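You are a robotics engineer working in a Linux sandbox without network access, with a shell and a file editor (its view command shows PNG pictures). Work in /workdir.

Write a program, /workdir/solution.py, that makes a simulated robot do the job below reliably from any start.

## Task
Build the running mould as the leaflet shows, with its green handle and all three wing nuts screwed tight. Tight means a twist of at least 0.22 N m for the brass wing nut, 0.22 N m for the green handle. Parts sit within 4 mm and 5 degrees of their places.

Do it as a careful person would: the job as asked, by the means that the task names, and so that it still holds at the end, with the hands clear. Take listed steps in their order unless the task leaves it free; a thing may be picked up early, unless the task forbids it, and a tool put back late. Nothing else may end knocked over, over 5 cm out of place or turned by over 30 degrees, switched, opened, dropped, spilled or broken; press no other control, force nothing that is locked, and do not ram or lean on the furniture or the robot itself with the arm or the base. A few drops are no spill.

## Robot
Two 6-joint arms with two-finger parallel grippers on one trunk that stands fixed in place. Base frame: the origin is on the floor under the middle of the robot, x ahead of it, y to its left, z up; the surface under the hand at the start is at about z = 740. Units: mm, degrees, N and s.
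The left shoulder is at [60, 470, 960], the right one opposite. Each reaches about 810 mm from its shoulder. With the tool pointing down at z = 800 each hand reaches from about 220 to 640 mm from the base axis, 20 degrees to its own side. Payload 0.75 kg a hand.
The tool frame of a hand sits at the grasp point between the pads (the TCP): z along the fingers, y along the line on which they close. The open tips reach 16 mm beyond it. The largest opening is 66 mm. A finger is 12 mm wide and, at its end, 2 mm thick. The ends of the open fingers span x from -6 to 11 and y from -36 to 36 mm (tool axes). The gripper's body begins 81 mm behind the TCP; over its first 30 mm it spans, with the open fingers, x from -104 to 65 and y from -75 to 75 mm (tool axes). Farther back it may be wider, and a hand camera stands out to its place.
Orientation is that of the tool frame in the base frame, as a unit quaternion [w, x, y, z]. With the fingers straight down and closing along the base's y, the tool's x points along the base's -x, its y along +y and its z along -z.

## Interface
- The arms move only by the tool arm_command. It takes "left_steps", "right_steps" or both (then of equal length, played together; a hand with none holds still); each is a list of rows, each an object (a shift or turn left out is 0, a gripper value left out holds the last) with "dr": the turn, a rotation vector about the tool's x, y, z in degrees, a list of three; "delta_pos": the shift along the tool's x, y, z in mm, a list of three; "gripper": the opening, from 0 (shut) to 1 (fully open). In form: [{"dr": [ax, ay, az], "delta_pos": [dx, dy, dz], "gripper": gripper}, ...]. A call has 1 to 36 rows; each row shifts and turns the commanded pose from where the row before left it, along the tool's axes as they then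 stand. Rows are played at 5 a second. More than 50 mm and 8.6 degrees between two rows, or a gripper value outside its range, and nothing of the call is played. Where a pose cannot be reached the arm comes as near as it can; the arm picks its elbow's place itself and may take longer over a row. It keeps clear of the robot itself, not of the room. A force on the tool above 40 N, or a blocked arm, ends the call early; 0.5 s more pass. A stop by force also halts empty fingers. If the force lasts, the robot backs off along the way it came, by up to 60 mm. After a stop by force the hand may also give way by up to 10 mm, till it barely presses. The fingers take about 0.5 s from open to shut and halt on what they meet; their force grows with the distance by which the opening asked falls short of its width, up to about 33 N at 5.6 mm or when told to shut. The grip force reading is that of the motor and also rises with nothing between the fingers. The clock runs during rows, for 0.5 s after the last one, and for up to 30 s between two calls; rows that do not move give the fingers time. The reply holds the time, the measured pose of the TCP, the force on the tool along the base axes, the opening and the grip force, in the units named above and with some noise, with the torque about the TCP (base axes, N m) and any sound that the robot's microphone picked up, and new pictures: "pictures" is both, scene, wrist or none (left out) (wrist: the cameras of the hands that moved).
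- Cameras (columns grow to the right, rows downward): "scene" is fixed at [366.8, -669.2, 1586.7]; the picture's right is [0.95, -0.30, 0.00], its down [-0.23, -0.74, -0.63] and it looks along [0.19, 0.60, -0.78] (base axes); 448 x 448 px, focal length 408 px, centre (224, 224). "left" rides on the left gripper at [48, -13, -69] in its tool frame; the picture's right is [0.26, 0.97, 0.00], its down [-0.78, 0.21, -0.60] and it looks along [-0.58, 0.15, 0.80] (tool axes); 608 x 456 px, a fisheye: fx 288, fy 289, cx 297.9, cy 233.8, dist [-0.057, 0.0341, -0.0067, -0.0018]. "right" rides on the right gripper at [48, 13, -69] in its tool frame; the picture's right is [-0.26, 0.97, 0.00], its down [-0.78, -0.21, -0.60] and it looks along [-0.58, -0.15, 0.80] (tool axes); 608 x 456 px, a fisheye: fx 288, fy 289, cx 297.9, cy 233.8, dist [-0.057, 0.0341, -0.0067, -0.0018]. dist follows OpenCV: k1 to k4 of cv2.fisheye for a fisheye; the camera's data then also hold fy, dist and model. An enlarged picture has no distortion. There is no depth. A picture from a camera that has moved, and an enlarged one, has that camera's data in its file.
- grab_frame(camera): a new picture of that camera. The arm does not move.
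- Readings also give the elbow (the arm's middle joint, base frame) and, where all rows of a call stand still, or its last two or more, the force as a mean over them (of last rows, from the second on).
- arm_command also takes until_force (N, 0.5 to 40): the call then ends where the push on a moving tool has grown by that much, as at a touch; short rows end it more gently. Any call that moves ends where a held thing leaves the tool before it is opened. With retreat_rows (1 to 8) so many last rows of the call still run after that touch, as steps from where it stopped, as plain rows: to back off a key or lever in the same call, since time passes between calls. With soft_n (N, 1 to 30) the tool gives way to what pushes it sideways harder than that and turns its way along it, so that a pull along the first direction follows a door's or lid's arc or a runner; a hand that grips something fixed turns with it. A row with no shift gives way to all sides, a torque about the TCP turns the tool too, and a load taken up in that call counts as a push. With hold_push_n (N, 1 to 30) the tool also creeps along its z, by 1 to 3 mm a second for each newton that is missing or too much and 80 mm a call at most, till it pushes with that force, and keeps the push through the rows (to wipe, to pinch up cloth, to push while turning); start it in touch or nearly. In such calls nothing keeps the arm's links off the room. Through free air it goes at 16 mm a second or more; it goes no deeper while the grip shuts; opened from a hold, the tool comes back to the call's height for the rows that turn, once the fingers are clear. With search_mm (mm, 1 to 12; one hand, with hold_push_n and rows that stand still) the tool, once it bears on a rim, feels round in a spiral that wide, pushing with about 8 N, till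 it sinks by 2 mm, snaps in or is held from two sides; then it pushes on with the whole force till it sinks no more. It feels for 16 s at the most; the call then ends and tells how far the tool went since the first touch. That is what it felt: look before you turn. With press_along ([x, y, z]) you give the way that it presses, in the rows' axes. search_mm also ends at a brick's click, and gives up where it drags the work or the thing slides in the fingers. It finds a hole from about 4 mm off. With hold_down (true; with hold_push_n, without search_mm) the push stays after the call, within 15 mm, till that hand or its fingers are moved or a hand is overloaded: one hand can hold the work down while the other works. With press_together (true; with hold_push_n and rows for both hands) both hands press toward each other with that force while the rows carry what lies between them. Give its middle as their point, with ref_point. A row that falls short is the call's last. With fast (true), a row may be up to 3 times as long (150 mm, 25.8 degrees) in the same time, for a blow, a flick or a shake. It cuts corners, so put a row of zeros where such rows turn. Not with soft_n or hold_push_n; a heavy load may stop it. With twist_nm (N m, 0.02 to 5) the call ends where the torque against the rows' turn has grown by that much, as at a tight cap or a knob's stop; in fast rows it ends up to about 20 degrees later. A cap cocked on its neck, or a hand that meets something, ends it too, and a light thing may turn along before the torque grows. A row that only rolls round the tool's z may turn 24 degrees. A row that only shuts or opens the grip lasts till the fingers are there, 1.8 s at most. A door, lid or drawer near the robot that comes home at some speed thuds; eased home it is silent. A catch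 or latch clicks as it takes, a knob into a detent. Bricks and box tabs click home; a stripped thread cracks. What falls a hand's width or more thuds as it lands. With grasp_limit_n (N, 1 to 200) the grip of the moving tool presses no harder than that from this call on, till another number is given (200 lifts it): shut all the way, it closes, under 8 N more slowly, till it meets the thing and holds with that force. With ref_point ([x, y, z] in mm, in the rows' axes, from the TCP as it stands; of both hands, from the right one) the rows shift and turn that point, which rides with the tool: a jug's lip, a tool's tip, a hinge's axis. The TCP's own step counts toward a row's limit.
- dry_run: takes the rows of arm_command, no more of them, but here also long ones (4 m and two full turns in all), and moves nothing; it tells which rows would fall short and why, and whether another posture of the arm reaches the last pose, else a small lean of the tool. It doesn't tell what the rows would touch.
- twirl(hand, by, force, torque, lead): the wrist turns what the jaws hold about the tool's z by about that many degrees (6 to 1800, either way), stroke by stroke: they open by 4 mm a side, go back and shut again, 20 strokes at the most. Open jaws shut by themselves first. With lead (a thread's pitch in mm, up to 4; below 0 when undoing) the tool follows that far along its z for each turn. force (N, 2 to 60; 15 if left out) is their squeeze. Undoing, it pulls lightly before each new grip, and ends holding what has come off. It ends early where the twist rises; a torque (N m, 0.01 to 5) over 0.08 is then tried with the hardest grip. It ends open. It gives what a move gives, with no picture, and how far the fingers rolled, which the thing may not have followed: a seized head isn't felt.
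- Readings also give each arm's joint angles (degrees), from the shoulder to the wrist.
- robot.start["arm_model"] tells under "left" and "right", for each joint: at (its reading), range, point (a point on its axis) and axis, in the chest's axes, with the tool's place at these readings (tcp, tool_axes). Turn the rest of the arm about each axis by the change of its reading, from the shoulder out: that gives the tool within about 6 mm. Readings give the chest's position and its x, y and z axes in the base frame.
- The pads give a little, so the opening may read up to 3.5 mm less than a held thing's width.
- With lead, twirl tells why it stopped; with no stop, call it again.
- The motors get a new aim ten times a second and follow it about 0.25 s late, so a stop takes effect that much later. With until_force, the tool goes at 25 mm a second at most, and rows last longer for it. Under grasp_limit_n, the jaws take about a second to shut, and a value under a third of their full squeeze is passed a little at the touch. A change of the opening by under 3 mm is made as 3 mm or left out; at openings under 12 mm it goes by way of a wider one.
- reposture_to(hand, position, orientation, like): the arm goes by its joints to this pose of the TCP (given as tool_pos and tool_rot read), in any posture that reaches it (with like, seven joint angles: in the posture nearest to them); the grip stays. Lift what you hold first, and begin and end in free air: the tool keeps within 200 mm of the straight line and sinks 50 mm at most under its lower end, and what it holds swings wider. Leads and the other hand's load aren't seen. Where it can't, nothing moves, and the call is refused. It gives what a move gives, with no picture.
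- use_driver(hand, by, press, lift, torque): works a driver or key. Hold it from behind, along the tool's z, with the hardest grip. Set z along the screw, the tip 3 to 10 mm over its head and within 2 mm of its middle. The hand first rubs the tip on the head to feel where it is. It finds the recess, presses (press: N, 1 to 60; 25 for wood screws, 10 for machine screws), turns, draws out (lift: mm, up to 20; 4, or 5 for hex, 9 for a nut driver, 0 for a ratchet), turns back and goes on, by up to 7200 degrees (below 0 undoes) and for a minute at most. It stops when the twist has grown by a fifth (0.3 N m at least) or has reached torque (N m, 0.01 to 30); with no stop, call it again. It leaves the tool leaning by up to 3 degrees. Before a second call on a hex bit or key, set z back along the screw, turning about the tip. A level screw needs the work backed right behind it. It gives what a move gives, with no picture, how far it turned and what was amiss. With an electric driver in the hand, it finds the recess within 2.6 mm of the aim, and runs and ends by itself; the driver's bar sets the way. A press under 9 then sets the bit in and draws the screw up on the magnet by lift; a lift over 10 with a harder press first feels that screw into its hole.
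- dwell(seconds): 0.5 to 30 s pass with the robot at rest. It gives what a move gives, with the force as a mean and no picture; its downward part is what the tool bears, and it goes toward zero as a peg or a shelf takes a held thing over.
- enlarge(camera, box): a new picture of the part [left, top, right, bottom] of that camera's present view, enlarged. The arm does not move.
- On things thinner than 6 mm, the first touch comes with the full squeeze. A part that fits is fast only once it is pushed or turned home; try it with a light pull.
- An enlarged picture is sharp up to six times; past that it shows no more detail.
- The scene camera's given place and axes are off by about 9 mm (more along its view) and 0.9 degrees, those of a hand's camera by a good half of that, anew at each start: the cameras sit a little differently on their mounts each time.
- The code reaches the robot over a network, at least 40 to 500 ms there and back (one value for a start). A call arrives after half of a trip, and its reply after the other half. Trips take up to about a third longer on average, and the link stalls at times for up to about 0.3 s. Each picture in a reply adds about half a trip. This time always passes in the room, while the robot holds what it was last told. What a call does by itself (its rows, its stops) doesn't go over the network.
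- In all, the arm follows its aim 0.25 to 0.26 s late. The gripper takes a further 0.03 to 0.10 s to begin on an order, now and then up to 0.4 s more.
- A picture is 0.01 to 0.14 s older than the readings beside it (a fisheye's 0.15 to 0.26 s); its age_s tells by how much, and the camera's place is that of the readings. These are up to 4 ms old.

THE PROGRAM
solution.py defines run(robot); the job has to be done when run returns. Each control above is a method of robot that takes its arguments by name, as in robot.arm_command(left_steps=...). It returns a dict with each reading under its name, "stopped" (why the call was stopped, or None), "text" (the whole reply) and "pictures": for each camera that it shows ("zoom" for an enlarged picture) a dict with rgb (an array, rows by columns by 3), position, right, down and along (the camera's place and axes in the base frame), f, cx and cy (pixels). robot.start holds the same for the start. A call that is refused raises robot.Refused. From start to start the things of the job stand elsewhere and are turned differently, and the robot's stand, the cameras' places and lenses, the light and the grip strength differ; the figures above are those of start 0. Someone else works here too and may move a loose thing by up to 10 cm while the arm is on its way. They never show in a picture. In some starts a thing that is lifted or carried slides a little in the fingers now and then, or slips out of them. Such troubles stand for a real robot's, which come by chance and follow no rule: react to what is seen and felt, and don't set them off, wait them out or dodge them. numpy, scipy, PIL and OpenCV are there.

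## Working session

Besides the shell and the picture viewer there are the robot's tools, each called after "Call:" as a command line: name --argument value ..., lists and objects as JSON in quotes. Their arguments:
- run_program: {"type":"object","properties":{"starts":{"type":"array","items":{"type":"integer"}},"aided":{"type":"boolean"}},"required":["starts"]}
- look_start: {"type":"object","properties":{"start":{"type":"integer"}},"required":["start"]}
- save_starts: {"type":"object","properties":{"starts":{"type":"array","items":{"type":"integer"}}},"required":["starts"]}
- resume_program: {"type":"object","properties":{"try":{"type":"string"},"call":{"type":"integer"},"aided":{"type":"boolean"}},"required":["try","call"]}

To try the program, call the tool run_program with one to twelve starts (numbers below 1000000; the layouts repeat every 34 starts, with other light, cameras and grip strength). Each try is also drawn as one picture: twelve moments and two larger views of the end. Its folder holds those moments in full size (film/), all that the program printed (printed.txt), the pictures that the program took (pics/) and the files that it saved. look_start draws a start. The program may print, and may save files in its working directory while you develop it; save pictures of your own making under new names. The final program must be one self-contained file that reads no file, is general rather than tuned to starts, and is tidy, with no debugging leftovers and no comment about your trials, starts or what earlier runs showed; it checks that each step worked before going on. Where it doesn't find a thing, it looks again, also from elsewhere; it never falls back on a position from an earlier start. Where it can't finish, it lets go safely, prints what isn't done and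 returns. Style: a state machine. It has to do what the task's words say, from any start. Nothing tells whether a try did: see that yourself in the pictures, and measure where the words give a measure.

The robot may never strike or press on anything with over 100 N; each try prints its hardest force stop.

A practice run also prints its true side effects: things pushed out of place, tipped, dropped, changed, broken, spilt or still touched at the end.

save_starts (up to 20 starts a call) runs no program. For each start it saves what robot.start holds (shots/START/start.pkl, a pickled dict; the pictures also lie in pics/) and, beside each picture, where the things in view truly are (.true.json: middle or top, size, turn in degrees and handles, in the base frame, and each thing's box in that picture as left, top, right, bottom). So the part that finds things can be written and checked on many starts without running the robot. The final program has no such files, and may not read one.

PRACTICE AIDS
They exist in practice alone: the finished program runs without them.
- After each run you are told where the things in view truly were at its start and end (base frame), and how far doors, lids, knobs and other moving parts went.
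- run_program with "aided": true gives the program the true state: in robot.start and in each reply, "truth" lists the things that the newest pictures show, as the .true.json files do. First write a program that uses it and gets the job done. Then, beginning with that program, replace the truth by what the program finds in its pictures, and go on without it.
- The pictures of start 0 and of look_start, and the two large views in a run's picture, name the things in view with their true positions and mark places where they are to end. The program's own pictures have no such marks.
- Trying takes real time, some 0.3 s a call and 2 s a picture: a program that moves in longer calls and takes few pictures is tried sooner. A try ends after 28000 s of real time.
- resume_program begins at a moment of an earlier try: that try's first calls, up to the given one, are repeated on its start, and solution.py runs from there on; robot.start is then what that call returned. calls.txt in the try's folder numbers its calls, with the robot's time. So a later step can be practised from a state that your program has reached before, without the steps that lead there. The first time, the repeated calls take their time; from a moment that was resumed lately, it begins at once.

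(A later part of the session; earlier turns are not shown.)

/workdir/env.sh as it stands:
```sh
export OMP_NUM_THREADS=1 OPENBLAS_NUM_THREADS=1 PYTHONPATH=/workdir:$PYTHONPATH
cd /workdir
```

```bash
. /workdir/env.sh; cd /workdir; cat src/p9_*.py
```

```text
# ---------------------------------------------------------------- building the mould

FEELERS = np.vstack([np.zeros((2, 3)), circle(0.9, 5)[[0, 2, 4, 1, 3]], circle(1.7, 5)[[1, 3, 0, 2, 4]], circle(2.5, 4)[[1, 3, 0, 2]]])
SWINGS = (0, 0, 1, -1, 0, 2, -2, 1, -1, 0, 3, -3, 0, 0, 0, 0)
TIPPED = 4.0
RIDGE = np.mgrid[-9:10:18, 60:151:10, 73:74].reshape(3, -1).T
Gate = collections.namedtuple('Gate', 'height points lean', defaults=[np.zeros(3)])


def gates(state, flipped):
    """The heights above its seat at which these points of a part may catch, and the way to lean it past."""
    far = (-89 if flipped else 89) * X
    return {State.STOCK: [Gate(61, [[0, 0, 18]]), Gate(21.5, [[0, 25, 18]])],
            State.TEMPLATE: [Gate(32.7, [[0, 132, 70]]), Gate(14, [[0, 20, 56]], -X), Gate(8.9, [[0, 0, 70]])],
            State.LOW_BRACE: [Gate(30.7, [far]), Gate(19, [-far])], State.HIGH_BRACE: [Gate(19, [far, -far])]}[state]


def feelers(gate, pivot):
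    """Small moves with which a part feels its way past a gate; it swings about the pivot once that sits on a stud."""
    points = np.array(gate.points)
    if pivot is None:
        return [shifted(turned(np.eye(4), rz(0.4 * swing), points.mean(0)), off) for off, swing in zip(FEELERS, SWINGS)]
    return [shifted(turned(np.eye(4), rz(np.degrees(swing / norm((points[0] - pivot)[:2]))), pivot), (1 + index % 3) * gate.lean)
            for index, swing in enumerate(SWINGS[:12])]


class Builder(Handler):
    """Puts the parts on the slipper's studs."""

    @property
    def slipper(self):
        return self.named('slipper')[0]

    def stud(self, name):
        return apply(levelled(self.named(STUDS[name].part)[0].T, BENCH), STUDS[name].top)

    def seats(self, state):
        """Where the part of a step belongs, as the mould now stands."""
        part, stud, nominal = PLACES[state]
        if part == 'template':
            return levelled(self.named('stock')[0].T, BENCH)[None]
        if part == 'brace':
            return brace_seats(self.stud(stud), self.stud('stock'), BENCH + nominal[0, 2, 3])
        if part in SCREWS:
            return seats(self.stud(stud)[:2], BENCH + nominal[0, 2, 3], ANY_WAY)
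        return levelled(self.slipper.T, BENCH) @ nominal

    def mount(self, body, T):
        body.T = T
        body.mount(self.slipper)

    def track(self, views, aloft=False, extra=None):
        """Fits the slipper and what is mounted on it to new pictures, if these show enough of it; extra things are fitted along."""
        slipper, before, extra = self.slipper, levelled(self.slipper.T, BENCH), extra or {}
        riders = {body: body.seat for body in self.bodies if body.base is slipper}
        loose = {body: slack([0.4, 0.4, 0.2], [0.2, 0.2, 1], pivot=body.T[:3, 3] - body.centre) for body in riders}
        loose[slipper] = slack([4, 4, 4], [2, 2, 3]) if aloft else slack([4, 4, 0.3], [0.2, 0.2, 3])
        origins = {thing: thing.seat for thing in extra}

        def reset(T, seats):
            slipper.T = T
            for thing, seat in seats.items():
                thing.seat = seat

        def attempt(T):
            reset(T, riders | origins)
            scores = fit(views, loose | extra, self.others(*loose, *extra))
            scores = np.array([scores[body] for body in loose])
            return scores.prod(1).sum() / (scores[:, 1].sum() + 5), scores[:, 1].sum()

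        score, count = attempt(before)
        if count < 40:
            trace(self, 'track: too little', count)
            return reset(before, riders)
        if score < 0.6:
            pivot = views[0].arm.tool(views[0].q)[:3, 3]
            starts = [shifted(turned(before, rz(yaw), pivot), by) for yaw in (0, -4, 4) for by in [0, *circle(5, 5)]]
            starts += [turned(before, rz(yaw), pivot) for yaw in range(-8, -41, -5)]
            score, count = attempt(max(starts, key=lambda T: attempt(T)[0] + 0.03 * (T is starts[0])))
        if score < SEEN:
            reset(before, riders | origins)
            raise Lost(slipper, 'is not where it was')
        swinging = [body for body in self.named('stock') + self.named('template') if body in riders]
        braced = all(brace in riders for brace in self.named('brace'))
        if swinging and not braced and max(view.sees(apply(swinging[-1].T, RIDGE), self.bodies).mean() for view in views) > 0.4:
            riders.update({body: seats(CENTRE_STUD, 0, [np.clip(azimuth(swinging[-1].seat[:3, 0]), -2, 2)])[0] for body in swinging})
        trace(self, 'track', score, int(count), difference(slipper.T, before)[[0, 1, 2, 5]], *[f'stock yaw {azimuth(s[:3, 0]):.2f}' for b, s in riders.items() if b.name == 'stock'], *[difference(t.T, s) for t, s in origins.items()])
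        reset(slipper.T, riders)

    def watch(self, arm, quiet=False):
        """Looks where the load and the mould are. An observing camera is aligned with the arm's own by what both of them see."""
        self.quiet = quiet
        views = self.glance(arm)
        if len(views) == 1:
            self.track(views)
        else:
            self.track(views, extra={arm.load: grip_slack(arm), views[1]: slack(0.7, 0.15)})
            arm.carry(arm.load, inv(arm.tool()) @ arm.load.T)
        self.quiet = False
        return views

    def observe(self, arm, seat):
        """Has the other hand watch from the side, as the load hides the mould from its own hand's camera."""
        way = arm.postures(np.array([shifted(seat, rise * Z) @ inv(arm.hold) for rise in (0, 40)]))
        other, target = self.other(arm), arm.load.at(shifted(seat, 20 * Z))
        cost, goal = self.vantage(other, target, (190, 240, 300), (22, 35, 48), shunned=way[np.isfinite(way).all(1)], blind=seat[:3, 0])
        if np.isfinite(cost):
            self.go(other, goal)
            self.play(other, [other.aim] * 2)
            arm.observed = True
        trace(self, 'observer', cost, apply(inv(target.T), other.camera()[:3, 3]) - target.shape.centre)

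    def height(self, body, T, points):
        """How far the highest of these points of a body lies above its place at T."""
        return (apply(body.T, points) - apply(T, points))[:, 2].max()

    def feed(self, arm, goal, points, floor, step=2.5):
        """Lowers the load in short steps till these points of it are down to floor above their goal.

        It ends early where the load stands on something or tips in the fingers. Returns the height that is left.
        """
        stalls, left, hold = 0, self.height(arm.load, goal(), points), arm.hold
        while left > floor and stalls < 2 and gap(hold, arm.hold)[1] < TIPPED:
            down = 3.5 if stalls else np.clip((left - floor) / 1.5, 2.5, step)
            self.follow(arm, [self.posture(arm, shifted(goal(), (left - down) * Z) @ inv(arm.hold))], 0.1)
            self.watch(arm, True)
            before, left = left, self.height(arm.load, goal(), points)
            stalls = stalls + 1 if before - left < 1 else 0
            trace(self, 'feed', *(apply(inv(goal()) @ arm.load.T, points) - points).round(1), f'tip {gap(hold, arm.hold)[1]:.1f}')
        return left

    def lower(self, arm, state, way):
        """Lets the load down over its studs, this way round.

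        The template starts aside and leans a little till it is nearly home, so that its plate misses the stock.
        """
        body, passes, met = arm.load, gates(state, way), np.zeros((0, 3))
        first, plate = passes[0].height, state is State.TEMPLATE

        def home():
            return self.seats(state)[way]

        def seat(aside=0.0):
            return home() @ turned(pose(None, aside * X), ry(-2.0 * plate), 70 * Z)

        def above(height, aside=0.0):
            return shifted(seat(aside), height * Z) @ inv(arm.hold)

        self.reach(arm, home() @ pose(None, OVERHEAD[body.name]) @ inv(arm.hold))
        self.watch(arm)
        if state is not State.STOCK:
            self.observe(arm, home())
            self.watch(arm)
        if plate:
            self.line(arm, above(OVERHEAD[body.name][2], 4))
            self.feed(arm, lambda: seat(4), passes[0].points, first + 14, 10)
        self.place(arm, above(first + 8), speed=30)
        self.watch(arm)
        for gate in passes:
            moves, met = feelers(gate, met[0] if len(met) else None), np.vstack([met, gate.points])
            self.feed(arm, lambda: seat() @ moves[0], met, gate.height + 5, 5)
            for move in moves:
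                if self.feed(arm, lambda: seat() @ move, met, gate.height - 4) < gate.height - 3:
                    break
                self.line(arm, above(gate.height + 3), 20)
                self.watch(arm)
            else:
                raise Setback(f'the {body.name} does not go over its studs')
        if self.feed(arm, home, met, -3, 4) > 2.5:
            raise Setback(f'the {body.name} does not go home')
        self.let_go(arm)
        self.mount(body, home())
        self.watch(arm)

    def overview(self, count):
        """So many pictures of the whole mould from different sides."""
        views = self.look_round(self.slipper.at(self.slipper.T @ pose(None, 50 * Y + 20 * Z)), count, 250)
        self.track(views)
        return views

    @property
    def skew(self):
        """By how many degrees the stock was last seen to stand askew in the slipper."""
        return azimuth(self.named('stock')[0].seat[:3, 0])


# ---------------------------------------------------------------- screwing

PITCH, ROLL, WIDE, PULL, HOLD = 1.25, 160.0, 56.0, 7.0, 16.0
SEATED, BITING, ENOUGH, TIGHT = 0.07, 0.27, 0.55, 0.66
SQUARE, STOCK_FOOT, BESIDE = 0.3, 155.0, 50.0
Twist = collections.namedtuple('Twist', 'push short behind idle deeper opening sweep strokes')
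TWISTS = dict(nut=Twist(3, -9, 80, 39, 2, 22, 110, 1), handle=Twist(12, 0.7, 0, 0, 0, 0, 140, 5))


def askew(hold):
    """Whether a screw has tipped in the fingers; across them it would go on tipping."""
    return np.degrees(norm(hold[:2, 2] * [1, 1.5])) > TIPPED


class Screwer(Builder):
    """Turns the handle and the wing nuts on; the other hand holds the mould down for the last twist."""

    def upright(self, arm, point, roll):
        """A pose for the load upright at a point, with the wrist rolled about so far clockwise."""
        outward = (point - arm.shoulder) * [1, 1, 0]
        T = frame(-Z, np.cross(Z, outward), point) @ pose(rz(roll)) @ arm.hold
        return pose(levelled(T, 0)[:3, :3], point)

    def roll(self, arm, by, rate=100.0, **options):
        """Turns only the wrist, clockwise by so many degrees, at so many a second."""
        count = max(int(np.ceil(abs(by) / rate * 5)), 1)
        aims = [arm.aim + np.eye(6)[5] * arm.side * by * share for share in np.linspace(0, 1, count + 1)[1:]]
        self.play(arm, aims + aims[-1:], **options)

    def on_stud(self, body, stud):
        return pose(levelled(body.T, 0)[:3, :3], [*self.stud(stud)[:2], body.T[2, 3]])

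    def holds(self, arm, stud):
        """Pulls lightly at the load; tells whether the stud comes along with it."""
        start = arm.tool()
        self.line(arm, shifted(start, PULL * Z), 20)
        self.track(self.glance(arm), True)
        apart = arm.load.T[2, 3] - apply(self.named(STUDS[stud].part)[0].T, STUDS[stud].top)[2]
        trace(self, 'pull', apart, arm.tool()[2, 3] - start[2, 3], self.slipper.T[2, 3] - BENCH, rvec(self.slipper.T)[:2])
        self.line(arm, start, 15)
        self.watch(arm)
        return apart < 0.5

    def present(self, arm, state):
        """Holds the load above its stud. If it has tipped in the fingers, it is stood on the mould beside the stud and gripped anew."""
        body, stud = arm.load, PLACES[state].stud
        for _ in range(5):
            self.reach(arm, self.upright(arm, self.stud(stud) + 25 * Z, -ROLL) @ inv(arm.hold))
            self.watch(arm)
            if not askew(arm.hold):
                return
            along = unit((self.stud('high' if stud == 'stock' else 'stock') - self.stud(stud)) * [1, 1, 0])
            self.put(arm, self.upright(arm, self.seats(state)[0, :3, 3] + BESIDE * along, -ROLL))
            self.pick(arm, body, arm.grasp)
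            if not arm.load:
                break
        raise Lost(body, 'does not stay upright in the fingers')

    def start_thread(self, arm, state):
        """Sets the load on its stud, turns it till its thread has taken, and opens the fingers."""
        body, stud, foot = arm.load, PLACES[state].stud, np.zeros((1, 3))

        def at(height, roll, off=0):
            return self.upright(arm, self.stud(stud) + off + height * Z, roll)

        def winding(height, first, last, off):
            return [self.posture(arm, at(height, roll, off) @ inv(arm.hold)) for roll in np.linspace(first, last, 17)[1:]]

        def takes(rest, path):
            try:
                arm.push = TWISTS[body.name].push
                self.follow(arm, path, relax=False)
                self.lean(arm, 0)
                self.watch(arm)
                trace(self, 'thread', rest, self.height(body, at(0, ROLL), foot), arm.q[5], arm.width)
                return self.height(body, at(0, ROLL), foot) < min(rest - 0.7, -2.1) or self.holds(arm, stud)
            except Setback as setback:
                if arm.side * arm.q[5] < 60 - ROLL or not arm.load:
                    raise
                arm.load = None
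                raise Lost(body, f'was left on its stud: {setback}') from setback

        for attempt, off in enumerate(FEELERS[:8]):
            if not attempt or askew(arm.hold):
                self.present(arm, state)
            self.place(arm, at(5, -ROLL, off) @ inv(arm.hold), 1.0, 30)
            self.watch(arm)
            rest = self.feed(arm, lambda: at(0, -ROLL, off), foot, -4)
            if rest < 0.1 and norm((body.T[:3, 3] - self.stud(stud))[:2]) < 2:
                if takes(rest, winding(rest - 3.5, -ROLL, ROLL, off)):
                    self.grip(arm, WIDE)
                    arm.load = None
                    return self.mount(body, self.on_stud(body, stud))
                self.follow(arm, winding(1, ROLL, -ROLL, off))
            self.line(arm, shifted(arm.tool(), (7 - rest) * Z), 20)
            self.watch(arm)
        raise Setback(f'the thread of the {body.name} does not take')

    def sight(self, arm, body, stud):
        """Sees how far a screw on its stud has turned and sunk. Where the mould seems to stand off it, the screw is believed."""
        views, known = self.watch(arm), self.others(body)
        starts = [self.on_stud(body, stud) @ pose(rz(yaw)) for yaw in range(0, 180, 20 if body.name == 'nut' else 180)]
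        before = body.T
        score = best_fit(views, body, known, starts, slack([0.5, 0.5, 1.5], [0.5, 0.5, 15]))
        if score < 0.55:
            twin = body.at(body.T)
            wider = best_fit(views, twin, known, [shifted(T, by) for T in starts for by in circle(2.5, 5)], slack([2, 2, 1.5], [0.5, 0.5, 15]))
            off = (twin.T[:3, 3] - self.stud(stud)) * [1, 1, 0]
            trace(self, 'wider', score, wider, off)
            if wider > max(score + 0.1, SEEN) and norm(off) < 5:
                self.slipper.T = shifted(self.slipper.T, off)
                score, body.T = wider, twin.T
        trace(self, 'sight', body.name, score, 'height', body.T[2, 3] - self.stud(stud)[2], 'yaw', azimuth(body.seat[:3, 0]), difference(body.T, before)[[0, 1, 2, 5]])
        if score < SEEN:
            body.mount(None)
            raise Lost(body, 'is not on its stud')
        self.mount(body, self.on_stud(body, stud))

    def stances(self, arm, body, stud, behind, sweep):
        """Tool poses round a screw with the fingers so far behind its wings, from which the wrist can sweep on."""
        T = self.on_stud(body, stud)
        tools = np.array([T @ pose(rz(behind + yaw)) @ GRASPS[body.name][0].T for yaw in range(0, 360, 180 if body.name == 'nut' else 15)])
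        rolls = arm.side * arm.postures(tools)[:, 5]
        return [tools[i] for i in np.argsort(rolls) if -ROLL - 6 < rolls[i] < ROLL + 6 - sweep]

    def hover(self, arm, T):
        """Brings the open fingers above a tool pose at a screw."""
        self.back_off(arm)
        self.grip(arm, WIDE)
        self.reach(arm, shifted(T, RISE * Z))

    def straddle(self, arm, body, stud, T):
        """Stands the open fingers round a screw in this pose, corrected by a look at the screw."""
        stance = inv(body.T) @ T

        def tool():
            options = [body.T @ pose(rz(yaw)) @ stance for yaw in (0, 180)]
            return min(options, key=lambda option: gap(option, T)[1])

        if arm.tool()[2, 3] > T[2, 3] + 15:
            self.sight(arm, body, stud)
            self.line(arm, tool(), 35)
        else:
            self.roll(arm, arm.side * (self.posture(arm, T)[5] - arm.q[5]))
        self.sight(arm, body, stud)
        if self.settle(arm, tool(), 0.9, 4) > 4:
            raise Setback(f'the fingers do not get round the {body.name}')

    def clasp(self, body, stud, liking):
        """Grips a screw on its stud in the stance that is most to this liking; returns the arm."""
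        arm = min(self.arms, key=lambda arm: upright_strain(arm, body.centre[None] + 15 * Z)[0] + ramp(norm(arm.tool()[:3, 3] - body.centre), 50, 100))
        stances = self.stances(arm, body, stud, 0, 0)
        if not stances:
            raise Lost(self.slipper, 'is out of reach')
        T = max(stances, key=liking) if liking else stances[0]
        if arm.adrift or gap(arm.tool(), T)[0] > 10:
            self.hover(arm, T)
        self.straddle(arm, body, stud, T)
        self.grip(arm, 0)
        return arm

    def release(self, arm, body, start, idle=0.0):
        """Lets go of a screw that has turned with the wrist from this angle on, but for an idle way."""
        rolled = arm.side * (arm.q[5] - start) - idle
        trace(self, 'stroke', start, rolled, arm.twist, arm.width)
        self.mount(body, shifted(body.T @ pose(rz(-rolled)), -rolled / 360 * PITCH * Z))
        if arm.push:
            self.lean(arm, 0)
        self.grip(arm, WIDE)

    def run_down(self, body, stud, seat):
        """Turns a nut down till it meets its seat at this height, the handle till just short of it.

        The hand bears down meanwhile, so that the thread does not lift the mould.
        """
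        floor = seat + TWISTS[body.name].short
        for _ in range(14):
            if body.T[2, 3] < floor + 0.15:
                return
            arm, stopped = self.clasp(body, stud, None), False
            self.lean(arm, TWISTS[body.name].push)
            start, height = arm.q[5], body.T[2, 3]
            try:
                self.roll(arm, np.clip((height - floor) / PITCH * 360, 0, ROLL - arm.side * start), 45 if height < seat + 2.3 else 100, twist_nm=SEATED)
            except Stopped as stop:
                stopped = True
                if 'torque' not in str(stop):
                    raise
            self.release(arm, body, start)
            if stopped:
                self.back_off(arm)
                if body.T[2, 3] < seat + 1.2:
                    return
        raise Setback(f'the {body.name} does not come down on its seat')

    def square(self, handle):
        """Shifts the mould by its loose handle, so that the stock swings square on its far foot; the braces need that."""
        arm = self.clasp(handle, 'centre', lambda T: -T[:3, 0] @ self.slipper.T[:3, 1])
        for _ in range(5):
            self.watch(arm)
            if abs(self.skew) < SQUARE:
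                break
            self.line(arm, shifted(arm.tool(), -np.radians(self.skew) * STOCK_FOOT * self.slipper.T[:3, 0]), 15)
        self.grip(arm, WIDE)

    def prop(self, state, worker, postures):
        """The cost and the pose with which the other hand best holds the mould, clear of the worker's postures."""
        arm, tools, best = self.other(worker), levelled(self.slipper.T, BENCH) @ props(state), (np.inf, None)
        for cost, T in sorted(zip(strain(arm, tools, True), tools), key=lambda option: option[0]):
            for back in (0, RISE):
                above = backed(shifted(T, 12 * Z), back, True)
                q, hand = arm.postures(above), [arm.hand(above, 0)]
                free = room(arm, q, hand, self.bodies) if cost < best[0] and np.isfinite(q).all() else 0
                apart = min(arm_gap(arm, q, hand, worker, posture) for posture in postures) if free > 4 else 0
                cost += ramp(free, 11, 4) + ramp(apart, 40, 15) if apart > 15 else np.inf
            best = min(best, (cost, T), key=lambda option: option[0])
        return best

    def hold_down(self, arm, T):
        self.grip(arm, 0)
        self.go(arm, self.posture(arm, backed(shifted(T, 12 * Z), RISE, True)))
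        self.press(arm, T, HOLD)

    def team(self, state, body):
        """The cost, the arm and the pose for the last twist of a screw, and the pose in which the other hand holds the mould."""
        twist, stud, options = TWISTS[body.name], PLACES[state].stud, []
        for arm in self.arms:
            for T in self.stances(arm, body, stud, twist.behind, twist.sweep)[::1 if body.name == 'nut' else 4]:
                swept = arm.postures(np.array([T @ pose(rz(roll)) for roll in np.linspace(0, twist.sweep, 4)] + [shifted(T, RISE * Z)]))
                cost = upright_strain(arm, T[None, :3, 3])[0]
                if np.isfinite(swept).all() and all(cost + 0.5 < option[0] for option in options):
                    holding, prop = self.prop(state, arm, swept)
                    options.append((cost + holding, arm, shifted(T, -twist.deeper * Z), prop))
        return min(options, key=lambda option: option[0], default=(np.inf, None, None, None))

    def wrench(self, state, body, undo=False):
        """Twists a screw on, or slackens it, while the mould is held; tells whether it is tight.

        The handle is turned in the grip, a nut by the sides of its wings.
        """
        twist, stud, (cost, arm, T, prop) = TWISTS[body.name], PLACES[state].stud, self.team(state, body)
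        if not np.isfinite(cost):
            raise Setback('no hand can hold the mould')
        T, most, hard = T @ pose(rz(twist.sweep * undo)), 0.0, 0
        self.hover(arm, T)
        self.hold_down(self.other(arm), prop)
        for _ in range(2 if undo else twist.strokes):
            self.straddle(arm, body, stud, T)
            self.grip(arm, twist.opening)
            self.lean(arm, twist.push * (not twist.opening))
            start = arm.q[5]
            while most < TIGHT and hard < 18 and abs(arm.q[5] - start) < twist.sweep - 8:
                if not self.other(arm).push:
                    self.lean(self.other(arm), HOLD)
                self.roll(arm, -22 if undo else 4 if arm.twist > BITING else 10, 25)
                most, hard = max(most, arm.twist), hard + (arm.twist > BITING)
                trace(self, 'twist', arm.side * (arm.q[5] - start), arm.twist, arm.width)
            self.release(arm, body, start, twist.idle)
            if most > ENOUGH or hard == 18:
                break
        self.sight(arm, body, stud)
        self.back_off(arm)
        self.back_off(self.other(arm))
        return most > ENOUGH

    def tighten(self, state, body):
        if not any(self.wrench(state, body) for _ in range(6)):
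            raise Setback(f'the {body.name} does not get tight')
```

```bash
. /workdir/env.sh; cd /workdir; cat src/p9z_job.py src/p8_handling.py
```

```text
# ---------------------------------------------------------------- the job

THINGS = dict(leaflet=1, stock=1, slipper=1, brace=2, template=1, rest=1, handle=1, nut=3)
PATIENCE, AWKWARD, ASKEW = 8, 4.5, 0.8


class Job(Screwer):
    """The state machine: a state for each step of the leaflet, and one that deals with setbacks."""

    def __init__(self, robot):
        super().__init__(robot)
        self.site = self.trouble = None
        self.parts, self.finished, self.setbacks = {}, set(), collections.Counter()

    def run(self):
        handlers = {State.SURVEY: self.look_about, State.PREPARE: self.prepare, State.SLIPPER: self.set_slipper,
                    State.CHECK: self.check, State.RECOVER: self.recover, State.GIVE_UP: self.give_up}
        handlers.update({state: functools.partial(self.screw_on if place.part in SCREWS else self.put_on, state)
                         for state, place in PLACES.items() if place.stud})
        state = self.pending()
        while state is not State.DONE:
            try:
                trace(self, '==', state.name)
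                state = handlers[state]()
            except Exception as trouble:
                print(f'{state.name}: {trouble}')
                trace(self, blame(trouble))
                self.trouble = trouble
                self.setbacks[self.pending()] += 1
                if state is State.GIVE_UP:
                    return
                state = State.RECOVER if self.setbacks[self.pending()] < PATIENCE else State.GIVE_UP

    def pending(self):
        return next(state for state in State if state not in self.finished)

    def finish(self, state):
        self.finished.add(state)
        return self.pending()

    def part(self, state):
        """The part for a step: of like parts, the one in a hand, or else by the shortest ways."""
        if state in self.parts and self.parts[state].base:
            return self.parts[state]
        name = PLACES[state].part
        steps = [s for s, place in PLACES.items() if place.part == name and not (s in self.parts and self.parts[s].base)]
        loose, held = [body for body in self.named(name) if not body.base], [arm.load for arm in self.arms]

        def cost(order):
            ways = [norm(body.centre - (self.site @ PLACES[s].seats[0])[:3, 3]) ** 2 for s, body in zip(steps, order)]
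            return order[0] not in held, sum(ways)

        self.parts.update(zip(steps, min(itertools.permutations(loose), key=cost)))
        return self.parts[state]

    def look_about(self):
        """Calibrates the arms and finds all things; what is missing is sought again from other postures."""
        self.bodies, views = [], self.survey(10.0 * bool(self.setbacks))
        if not calibrate(self.arms, views):
            raise Setback('the pictures of the bench do not agree')
        self.bench = bench_outline(views)
        for again in (False, True):
            for name, count in THINGS.items():
                if len(self.named(name)) < count:
                    self.bodies += find(views, name, LEAFLET_AREA if name == 'leaflet' else WORK_AREA, self.bench, self.bodies,
                                        count - len(self.named(name)))
            missing = [name for name, count in THINGS.items() if len(self.named(name)) < count]
            trace(self, *[f'{b.name[:4]} {b.score:.2f}' for b in self.bodies], missing)
            if missing and not again:
                views += self.survey(10.0)
        if set(missing) - {'leaflet'}:
            raise Setback(f'not found: {", ".join(missing)}')
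        return self.finish(State.SURVEY)

    def prepare(self):
        """Chooses where to build, and clears that site."""
        if self.site is None:
            self.site = self.best_site()
            trace(self, 'site', self.site[:2, 3], azimuth(self.site[:3, 0]), gap(self.site, self.slipper.T))
        self.make_room(False)
        return self.finish(State.PREPARE)

    def best_site(self):
        """The site that does best in a rehearsal, of those that look about as good at first sight."""
        options = []
        for site, rough in zip(*sites(self, self.slipper)):
            if all(rough + 16 < cost for cost, _ in options):
                options.append((rough + self.rehearse(site), site))
                trace(self, 'site?', site[:2, 3], azimuth(site[:3, 0]), rough, options[-1][0] - rough)
        return min(options, key=lambda option: option[0])[1]

    def rehearse(self, site):
        """What it would cost to bring the large parts to a site and to tighten the screws there."""
        stage, cost, mould = copy.copy(self), 0.0, ghosts(site)
        fixtures = [body for body in self.bodies if body.name not in GRASPS]
        gone = [body for body in self.others(*fixtures) if min(separation(body, ghost) for ghost in mould[:2]) < ELBOW_ROOM]
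        for index, (state, place) in enumerate(PLACES.items()):
            if place.part in SCREWS:
                stage.bodies, screw = fixtures + mould[:index + 1], mould[index]
                cost += min(2 * max(stage.team(state, screw.at(screw.T @ pose(rz(yaw))))[0] for yaw in (0, 60, 120)), 2 * DEAD_END)
            elif place.part != 'brace':
                body = self.named(place.part)[0]
                cost += min(Plan(self, body, site @ place.seats, 0.0, mould[:index], gone=gone).total, DEAD_END)
                gone.append(body)
        return cost

    def make_room(self, foresee):
        """Puts aside the parts that lie on the site and, with foresight, those that the mould would bar the way to."""
        self.reserved = ghosts(self.site)
        states = [state for state, place in PLACES.items() if place.stud and state not in self.finished]
        for state in states * 2:
            body, standing = self.part(state), ghosts(self.site, state)
            task, held = (body, self.site @ PLACES[state].seats, 0.0, standing), any(arm.load is body for arm in self.arms)
            if body.base:
                continue
            if foresee and not held and not self.failures[body] and picking_cost(self, body, self.others(body)) > AWKWARD and best_slide(self, body):
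                self.slide(body)
            move = held or min(separation(body, ghost) for ghost in standing[:2]) < ELBOW_ROOM - 6
            if foresee and not move:
                gone = [self.part(earlier) for earlier in states[:states.index(state)]]
                move = Plan(self, *task, aside=True).total + 0.7 < min(Plan(self, *task, gone=gone).total, DEAD_END)
            if move:
                self.put_aside(*task)

    def put_aside(self, body, goals, costs, standing):
        step = self.bring(body, goals, costs, standing, True)
        self.put(step.arm, step.T)

    def set_slipper(self):
        if (np.array(gap(self.site, self.slipper.T)) > (12, 5)).any():
            step = self.bring(self.slipper, [self.site])
            self.put(step.arm, step.T)
        self.site = levelled(self.slipper.T, BENCH)
        self.make_room(True)
        return self.finish(State.SLIPPER)

    def put_on(self, state):
        body = self.part(state)
        if not body.base:
            step = self.bring(body, self.seats(state))
            self.lower(step.arm, state, int(np.argmin([gap(seat, step.T)[1] for seat in self.seats(state)])))
        return self.finish(state)

    def screw_on(self, state):
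        body, stud = self.part(state), PLACES[state].stud
        if not body.base:
            self.start_thread(self.bring(body, self.seats(state)).arm, state)
        self.run_down(body, stud, self.seats(state)[0, 2, 3])
        if state is State.HANDLE:
            self.clamp(body)
        else:
            self.tighten(state, body)
        return self.finish(state)

    def clamp(self, handle):
        """Tightens the handle, and does so anew if it has clamped the stock askew."""
        for attempt in range(4):
            if attempt:
                self.wrench(State.HANDLE, handle, undo=True)
            self.square(handle)
            self.tighten(State.HANDLE, handle)
            self.overview(2)
            if abs(self.skew) < ASKEW + 0.1 * attempt:
                return

    def check(self):
        """Looks the mould over from several sides and takes the hands away."""
        for state in (State.LOW_NUT, State.HIGH_NUT, State.HANDLE):
            trace(self, 'again', state.name)
            self.tighten(state, self.parts[state])
        views = self.overview(3)
        for state, body in self.parts.items():
            twin = body.at(body.T)
            score = refine(views, twin, self.others(body), loose=slack(2, 2))
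            trace(self, state.name, score, difference(twin.T, body.T))
            if score < SEEN or norm(twin.centre - body.centre) > 4:
                print(f'The {state.name.lower().replace("_", " ")} was not seen in its place at the end.')
        for arm in self.arms:
            self.park(arm)
        print('All steps are done.')
        return State.DONE

    def free_hands(self, anyhow):
        for arm in self.arms:
            if arm.load and arm.width < 0.5 * arm.grasp.width:
                self.dropped(arm)
            if not arm.load and arm.width > 3 and self.clearance(arm, arm.q) < 15:
                self.grip(arm, arm.width + 16)
        for arm in sorted(self.arms, key=lambda arm: bool(arm.load)):
            self.back_off(arm)
        for arm in self.arms:
            if arm.load:
                self.unload(arm, anyhow)

    def try_place(self, views, body):
        """Mounts a lost part if the views show it in its place or on its stud."""
        state = self.pending()
        if self.parts.get(state) is not body or body.base:
            return
        self.track(nearest_views(views, self.slipper, self.others(self.slipper), 4))
        places, screw = self.seats(state), body.name in SCREWS
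        twin = body.at(shifted(places[0], 3 * screw * Z))
        known = self.others(body)
        score = best_fit(nearest_views(views, twin, known, 4), twin, known, shifted(places, 3 * screw * Z), slack([1, 1, 3], [1, 1, 15]))
        off = twin.T[:3, 3] - places[0, :3, 3]
        trace(self, 'in place?', score, off)
        if score > 0.5 and norm(off[:2]) < 3 and off[2] < (7.5 if screw else 2.5):
            self.mount(body, twin.T)

    def recover(self):
        """Frees the hands and looks again where everything is."""
        count, lost = self.setbacks[self.pending()], getattr(self.trouble, 'body', None)
        self.free_hands(count > 2)
        if State.SURVEY in self.finished:
            views, loose = self.survey(10.0 * (count > 1)), self.others(*(arm.load for arm in self.arms))
            if lost in loose:
                views += self.look_round(lost, 3, 200 + lost.shape.radius)
                self.try_place(views, lost)
            if lost in self.review(views, loose):
                raise Lost(lost, 'is nowhere to be seen')
        return self.pending()

    def give_up(self):
        """Says what is not done, puts down what is held and takes the hands away."""
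        print('Not done:', ', '.join(state.name.lower().replace('_', ' ') for state in PLACES if state not in self.finished))
        try:
            self.free_hands(True)
        finally:
            for arm in self.arms:
                self.park(arm)
        return State.DONE


def run(robot):
    Job(robot).run()
# ---------------------------------------------------------------- handling the parts

SEEN = 0.36
NEAR = 14.0
DRAG = 8.0


class Stuck(Setback):
    """No hand can get at a part."""

    def __init__(self, body):
        super().__init__(f'there is no free way to move the {body.name}')
        self.body = body


def levelled(T, z):
    return pose(rz(azimuth(T[:3, 0])), [T[0, 3], T[1, 3], z])


def grip_slack(arm):
    return slack([3, 1, 3], [2, 6, 2], arm.tool()[:3, :3], arm.tool()[:3, 3] - arm.load.centre)


def best_fit(views, body, known, starts, loose, reaches=(8, 4, 2)):
    """Fits the body from each of these poses, leaves it at the best and returns its score."""
    twins = [body.at(T) for T in starts]
    scores = [refine(views, twin, known, reaches, loose) for twin in twins]
    best = int(np.argmax(np.array(scores) + 0.01 * (np.arange(len(scores)) == 0)))
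    body.T = twins[best].T
    return scores[best]


class Handler(Rig):
    """Looks for the parts, picks them up, passes them on and puts them down."""

    def glance(self, arm):
        """Pictures from the arm at rest, and from the other if that observes its load; they tell how the load sits in the fingers."""
        self.play(arm, [arm.aim])
        views = [self.view(each) for each in (arm, self.other(arm))[:2 if arm.load and arm.observed else 1]]
        if arm.load:
            self.inspect(arm, views)
        return views

    def inspect(self, arm, views):
        body, tool = arm.load, arm.tool()
        if arm.width < 0.5 * arm.grasp.width:
            raise self.dropped(arm)
        loose, known = grip_slack(arm), self.others(body)
        seeming, slides = shifted(arm.hold, arm.illusion), [pose(None, by * X) for by in (0, -3, 3)]
        score = best_fit(views, body, known, [tool @ slide @ seeming for slide in slides], loose)
        if score < 0.85 * arm.sureness:
            slides = [pose(ry(tip), x * X + z * Z) for tip, x, z in itertools.product((0, -9, 9), (0, -6, 6), (0, -4, 4))]
            score = best_fit(views, body, known, [body.T] + [tool @ slide @ seeming for slide in slides], loose)
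        if score < SEEN:
            swings = [turned(seeming, ry(swing), PAD_X * X + 12 * Z) for swing in range(-150, 151, 12)]
            score = best_fit(views, body, known, [body.T] + [tool @ swing for swing in swings], loose)
        trace(self, 'inspect', body.name, f'{score:.2f}', difference(inv(tool) @ body.T, seeming), arm.width, arm.illusion)
        arm.sureness = score
        arm.carry(body, shifted(inv(tool) @ body.T, -arm.illusion) if score > 0.7 * SEEN else arm.hold)

    def confirm(self, views, body):
        """Fits a part that lies on the bench to new pictures."""
        before, known = body.T, self.others(body)
        score = best_fit(views, body, known, [before] + rolled(body), None)
        if score < 0.55:
            shifts = [shifted(before, by) for by in circle(4, 6)] + [shifted(before, by) for by in circle(9, 10)]
            score = best_fit(views, body, known, [body.T] + shifts, None)
        trace(self, 'confirm', body.name, f'{score:.2f}', difference(body.T, before))
        if score < SEEN:
            body.T = before
            raise Lost(body, 'is not where it was')

    def vantage(self, arm, body, distances, heights=(45, 60, 80), taken=(), shunned=(), blind=np.zeros(3)):
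        """A posture from which the arm's camera sees a body well.

        It looks neither as the taken views do nor along the blind direction, and keeps clear of these postures of the other arm.
        """
        cameras, other = [], self.other(arm)
        for distance, bearing, height, roll in itertools.product(distances, range(0, 360, 30), heights, range(0, 360, 30)):
            back = rz(bearing) @ ry(-height) @ X
            if all(angle_between(back, view.centre - body.centre) > 30 for view in taken):
                cameras.append(frame(-back, rz(roll) @ X, body.centre + distance * back) @ pose(rx(-12)))
        cameras = np.array(cameras)
        tools = cameras @ inv(arm.eye())
        postures = arm.postures(tools)
        cost = strain(arm, tools) + np.nan_to_num(np.abs(postures - arm.q) @ [1, 1, 1, 0.5, 0.5, 0.3]) / 150
        sights = cameras[:, :3, 3] - body.centre
        cost += norm(sights) / 50 + 3 * ramp(np.abs(unit(sights) @ blind), 0.55, 0.9)
        points, found = apply(body.T, probes(body.name)[0][:40]), []
        for index in np.argsort(cost)[:np.isfinite(cost).sum()]:
            q, hand = postures[index], arm.hand(tools[index])
            if len(found) < 30 and self.clearance(arm, q) > 25 and all(arm_gap(arm, q, [hand], other, theirs) > 30 for theirs in shunned):
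                view = View(arm.picture, cameras[index], [arm.hand(hand.T, whole=False), other.hand()])
                found.append((cost[index] + 4 * (1 - view.sees(points, self.others(body, other.load)).mean()), q))
        return min(found, key=lambda f: f[0], default=(np.inf, None))

    def look_round(self, body, count, distance):
        """Pictures of a body's place from several sides, taken by empty hands."""
        views = []
        for _ in range(count):
            options = [(*self.vantage(arm, body, [distance], taken=views), arm) for arm in self.arms if not arm.load]
            cost, goal, arm = min(options, key=lambda option: option[0], default=(np.inf, None, None))
            if np.isfinite(cost):
                self.go(arm, goal)
                views += self.glance(arm)
        return views

    def review(self, views, bodies):
        """Fits these bodies to new views, and searches them for those that are not where they were; returns the missing."""
        doubts, missing = {}, []
        for body in bodies:
            twin, known = body.at(body.T), self.others(body)
            near = nearest_views(views, twin, known, 6) if body.base is None else []
            score = refine(near, twin, known) if near else 1.0
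            body.T = twin.T if score > SEEN else body.T
            if score < 0.55:
                doubts[body] = score
        for body, score in list(doubts.items()):
            known = self.others(*doubts, *(other for other in self.bodies if other.base is body))
            found = find(views, body.name, LEAFLET_AREA if body.name == 'leaflet' else WORK_AREA, self.bench, known)
            trace(self, 'doubt', body.name, score, *[x for f in found for x in (f.score, difference(f.T, body.T))])
            if found and found[0].score > score:
                body.T = found[0].T
            elif score < SEEN:
                missing.append(body)
            del doubts[body]
        return missing

    def park(self, arm):
        self.other(arm).observed = False
        self.back_off(arm)
        self.go(arm, PARK)

    def reach(self, arm, T):
        """Takes the tool to a pose by a free way; the other arm makes room."""
        self.park(self.other(arm))
        self.go(arm, self.posture(arm, T))

    def place(self, arm, T, within=1.2, speed=60.0):
        self.line(arm, T, speed)
        return self.settle(arm, T, within, 3)

    def withdraw(self, arm, T):
        """Takes the tool straight away to a pose, or upwards as best it can."""
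        if np.isfinite(arm.postures(T)).all():
            self.line(arm, T)
        else:
            self.follow(arm, [arm.raised(arm.q, RISE)], 0.2)

    def back_off(self, arm):
        """Takes a hand away from what it is near: a load upwards, empty fingers by the freest way."""
        def freedom(way):
            postures = arm.postures(np.array([shifted(arm.tool(), by * way) for by in (8, 20, 35)]))
            return sum(self.clearance(arm, q) if np.isfinite(q).all() else -FAR for q in postures)

        if arm.push:
            arm.push = 0.0
            self.line(arm, shifted(arm.tool(), 12 * Z), 20)
        for _ in range(3):
            if self.clearance(arm, arm.q) < 15:
                way = Z if arm.load else max((Z, -way_in(arm.tool()), -arm.tool()[:3, 2]), key=freedom)
                self.withdraw(arm, shifted(arm.tool(), 35 * way))

    def lean(self, arm, force):
        """Bears down with this force on what the hand touches or grips."""
        way, aims = bool(force) * np.clip((self.posture(arm, shifted(arm.tool(), -8 * Z)) - arm.q) / 0.2, -1, 1), []
        for arm.push in np.linspace(arm.push, force, 5):
            aims.append(arm.aim_for(arm.q, way))
        self.play(arm, aims + aims[-1:])

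    def press(self, arm, T, force):
        """Brings shut fingertips down on what they touch at T, and keeps them pressed on it."""
        self.place(arm, shifted(T, 10 * Z), 2.5)
        self.line(arm, shifted(T, -Z), 20)
        self.lean(arm, force)
        trace(self, 'pressing', difference(arm.tool(), T)[:3], angle_between(T[:3, 2], -Z))
        if arm.tool()[2, 3] < T[2, 3] - 4:
            raise Setback('the fingertips have missed what they were to press on')

    def take(self, arm, body, grasp):
        """Closes the fingers on a part that they stand round."""
        self.grip(arm, 0)
        if not -4.5 < arm.width - grasp.width < 4:
            width = arm.width
            self.grip(arm, grasp.opening)
            raise Lost(body, f'was not gripped as meant: the fingers closed to {width:.0f} mm')
        seen, meant = inv(arm.tool()) @ body.T, inv(grasp.T)
        tip = rvec(seen[:3, :3] @ meant[:3, :3].T)[1]
        slide = apply(seen @ grasp.T, np.zeros(3)) * [1, 0, 1]
        arm.grasp, arm.sureness, arm.illusion, arm.observed = grasp, 0.55, np.zeros(3), False
        arm.carry(body, pose(ry(tip), slide) @ meant)

    def gauge(self, arm):
        """Learns how far the camera misjudges a narrow load, while that still stands where it is known to be."""
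        known = arm.hold
        self.glance(arm)
        arm.illusion = (arm.hold @ inv(known))[:3, 3] * [1, 0, 1]
        arm.carry(arm.load, shifted(arm.hold, -arm.illusion))

    def pick(self, arm, body, grasp):
        """Lifts a part, unless a close look shows that it does not lie right for this grasp."""
        self.grip(arm, grasp.opening)
        for back, move in ((RISE, self.reach), (NEAR, self.place)):
            move(arm, backed(body.T @ grasp.T, back))
            self.confirm(self.glance(arm), body)
            if abs((body.T @ grasp.T)[2, 1]) > grasp.slant + 0.05 or lowest(arm.hand(body.T @ grasp.T, grasp.opening)) < -2:
                return self.back_off(arm)
        self.failures[body, grasp] += 1
        self.line(arm, body.T @ grasp.T, 30)
        if self.settle(arm, body.T @ grasp.T, 0.8, 3) > 4:
            raise Lost(body, 'could not be reached: the fingers met something')
        self.take(arm, body, grasp)
        self.failures[body, grasp] -= 1
        if body.name == 'stock':
            self.gauge(arm)
        start, T = arm.tool(), body.T
        self.withdraw(arm, shifted(start, RISE * Z))
        self.glance(arm)
        if arm.sureness < SEEN or gap(arm.hold, inv(grasp.T))[1] > 25:
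            self.line(arm, shifted(start, 3 * Z), 30)
            self.let_go(arm)
            body.T, self.failures[body, grasp] = T, self.failures[body, grasp] + 1
            raise Lost(body, 'did not hang in the fingers as meant')

    def let_go(self, arm, aloft=False):
        self.grip(arm, arm.grasp.opening)
        arm.load = None
        self.withdraw(arm, backed(arm.tool(), RISE, aloft))

    def put(self, arm, T):
        body = arm.load
        self.reach(arm, shifted(T, RISE * Z) @ inv(arm.hold))
        self.glance(arm)
        self.place(arm, shifted(T, 6 * Z) @ inv(arm.hold))
        self.line(arm, shifted(T, -Z) @ inv(arm.hold), 15)
        self.let_go(arm)
        body.T = T
        self.confirm(self.glance(arm), body)

    def unload(self, arm, anyhow):
        """Puts a load down where it can be taken again; if need be, lets go of it as it is held, just above the bench."""
        body = arm.load
        steps = Plan(self, body, [body.T], np.inf, aside=True).steps
        if len(steps) == 1:
            return self.put(arm, steps[0].T)
        poses, costs = set_downs(self, body, [body.T[:3, :3]])
        tools = poses @ inv(arm.hold)
        tools = shifted(tools, max(0, 3 - lowest(arm.hand(tools[0], arm.grasp.opening))) * Z)
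        for T in tools[np.argsort(costs + strain(arm, tools))[:300 * anyhow]]:
            if tightness(arm, T, arm.grasp.opening, self.others(body)) < 1:
                return self.put(arm, T @ arm.hold)

    def hand_over(self, giver, T, taker, grasp):
        body, views = giver.load, []
        self.reach(giver, T @ inv(giver.hold))
        self.glance(giver)
        self.grip(taker, grasp.opening)
        self.go(taker, self.posture(taker, backed(body.T @ grasp.T, RISE, True)))
        for back, slides in ((RISE, itertools.product((0, -6, 6), (0, -5, 5, -10, 10))), (NEAR, [(0, 0)])):
            self.place(taker, backed(body.T @ grasp.T, back, True))
            views += self.glance(taker)
            before, starts = body.T, [giver.tool() @ shifted(giver.hold, [x, 0, z]) for x, z in slides]
            score = best_fit(views, body, self.others(body), starts, slack(3, 4))
            trace(self, 'taker sees', score, difference(inv(giver.tool()) @ body.T, giver.hold))
            giver.hold = inv(giver.tool()) @ (body.T if score > SEEN else before)
        self.failures[body, grasp] += 1
        self.place(taker, body.T @ grasp.T, 1.0, 30)
        self.take(taker, body, grasp)
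        self.failures[body, grasp] -= 1
        self.let_go(giver, True)
        self.glance(taker)

    def slide(self, body):
        """With shut fingertips, slides a part that no grasp gets at along the bench."""
        way = best_slide(self, body)
        if not way:
            raise Stuck(body)
        (arm, T, by, pressing), before = way, body.centre
        trace(self, 'slide', body.name, arm.name, by, angle_between(T[:3, 2], -Z), pressing)
        self.reach(arm, backed(T, RISE))
        self.confirm(self.glance(arm), body)
        self.grip(arm, 0)
        self.failures[body] += 1
        T = shifted(T, (body.centre - before) * [1, 1, 0])
        if pressing:
            self.press(arm, T, DRAG)
            self.line(arm, shifted(arm.tool(), by), 40)
        else:
            self.place(arm, backed(T, NEAR))
            self.place(arm, T, speed=30)
            self.line(arm, shifted(T, by + 8 * unit(by)), 40)
            self.line(arm, shifted(T, by))
        trace(self, 'slid', difference(arm.tool(), shifted(T, by))[:3])
        body.T = shifted(body.T, by)
        self.back_off(arm)
        self.grip(arm, OPEN)
        if self.review(self.look_round(body, 2, 200 + body.shape.radius), [body]):
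            raise Lost(body, 'has not slid as meant')

    def bring(self, body, goals, costs=0.0, ghosts=(), aside=False):
        """Moves a part till a hand holds it ready for the last step of its plan; returns that step."""
        for _ in range(10):
            steps = Plan(self, body, goals, costs, ghosts, aside).steps
            trace(self, body.name, show(steps))
            if not steps and any(arm.load is body for arm in self.arms):
                raise Stuck(body)
            if not steps:
                self.slide(body)
                continue
            step = steps[0]
            if len(steps) == 1:
                return step
            if step.kind == START:
                body.T = step.T
                self.pick(step.arm, body, step.grasp)
            elif step.kind == DOWN:
                self.put(step.arm, step.T)
            else:
                self.hand_over(step.arm, step.T, steps[1].arm, steps[1].grasp)
        raise Setback(f'the {body.name} does not get to its place')
```

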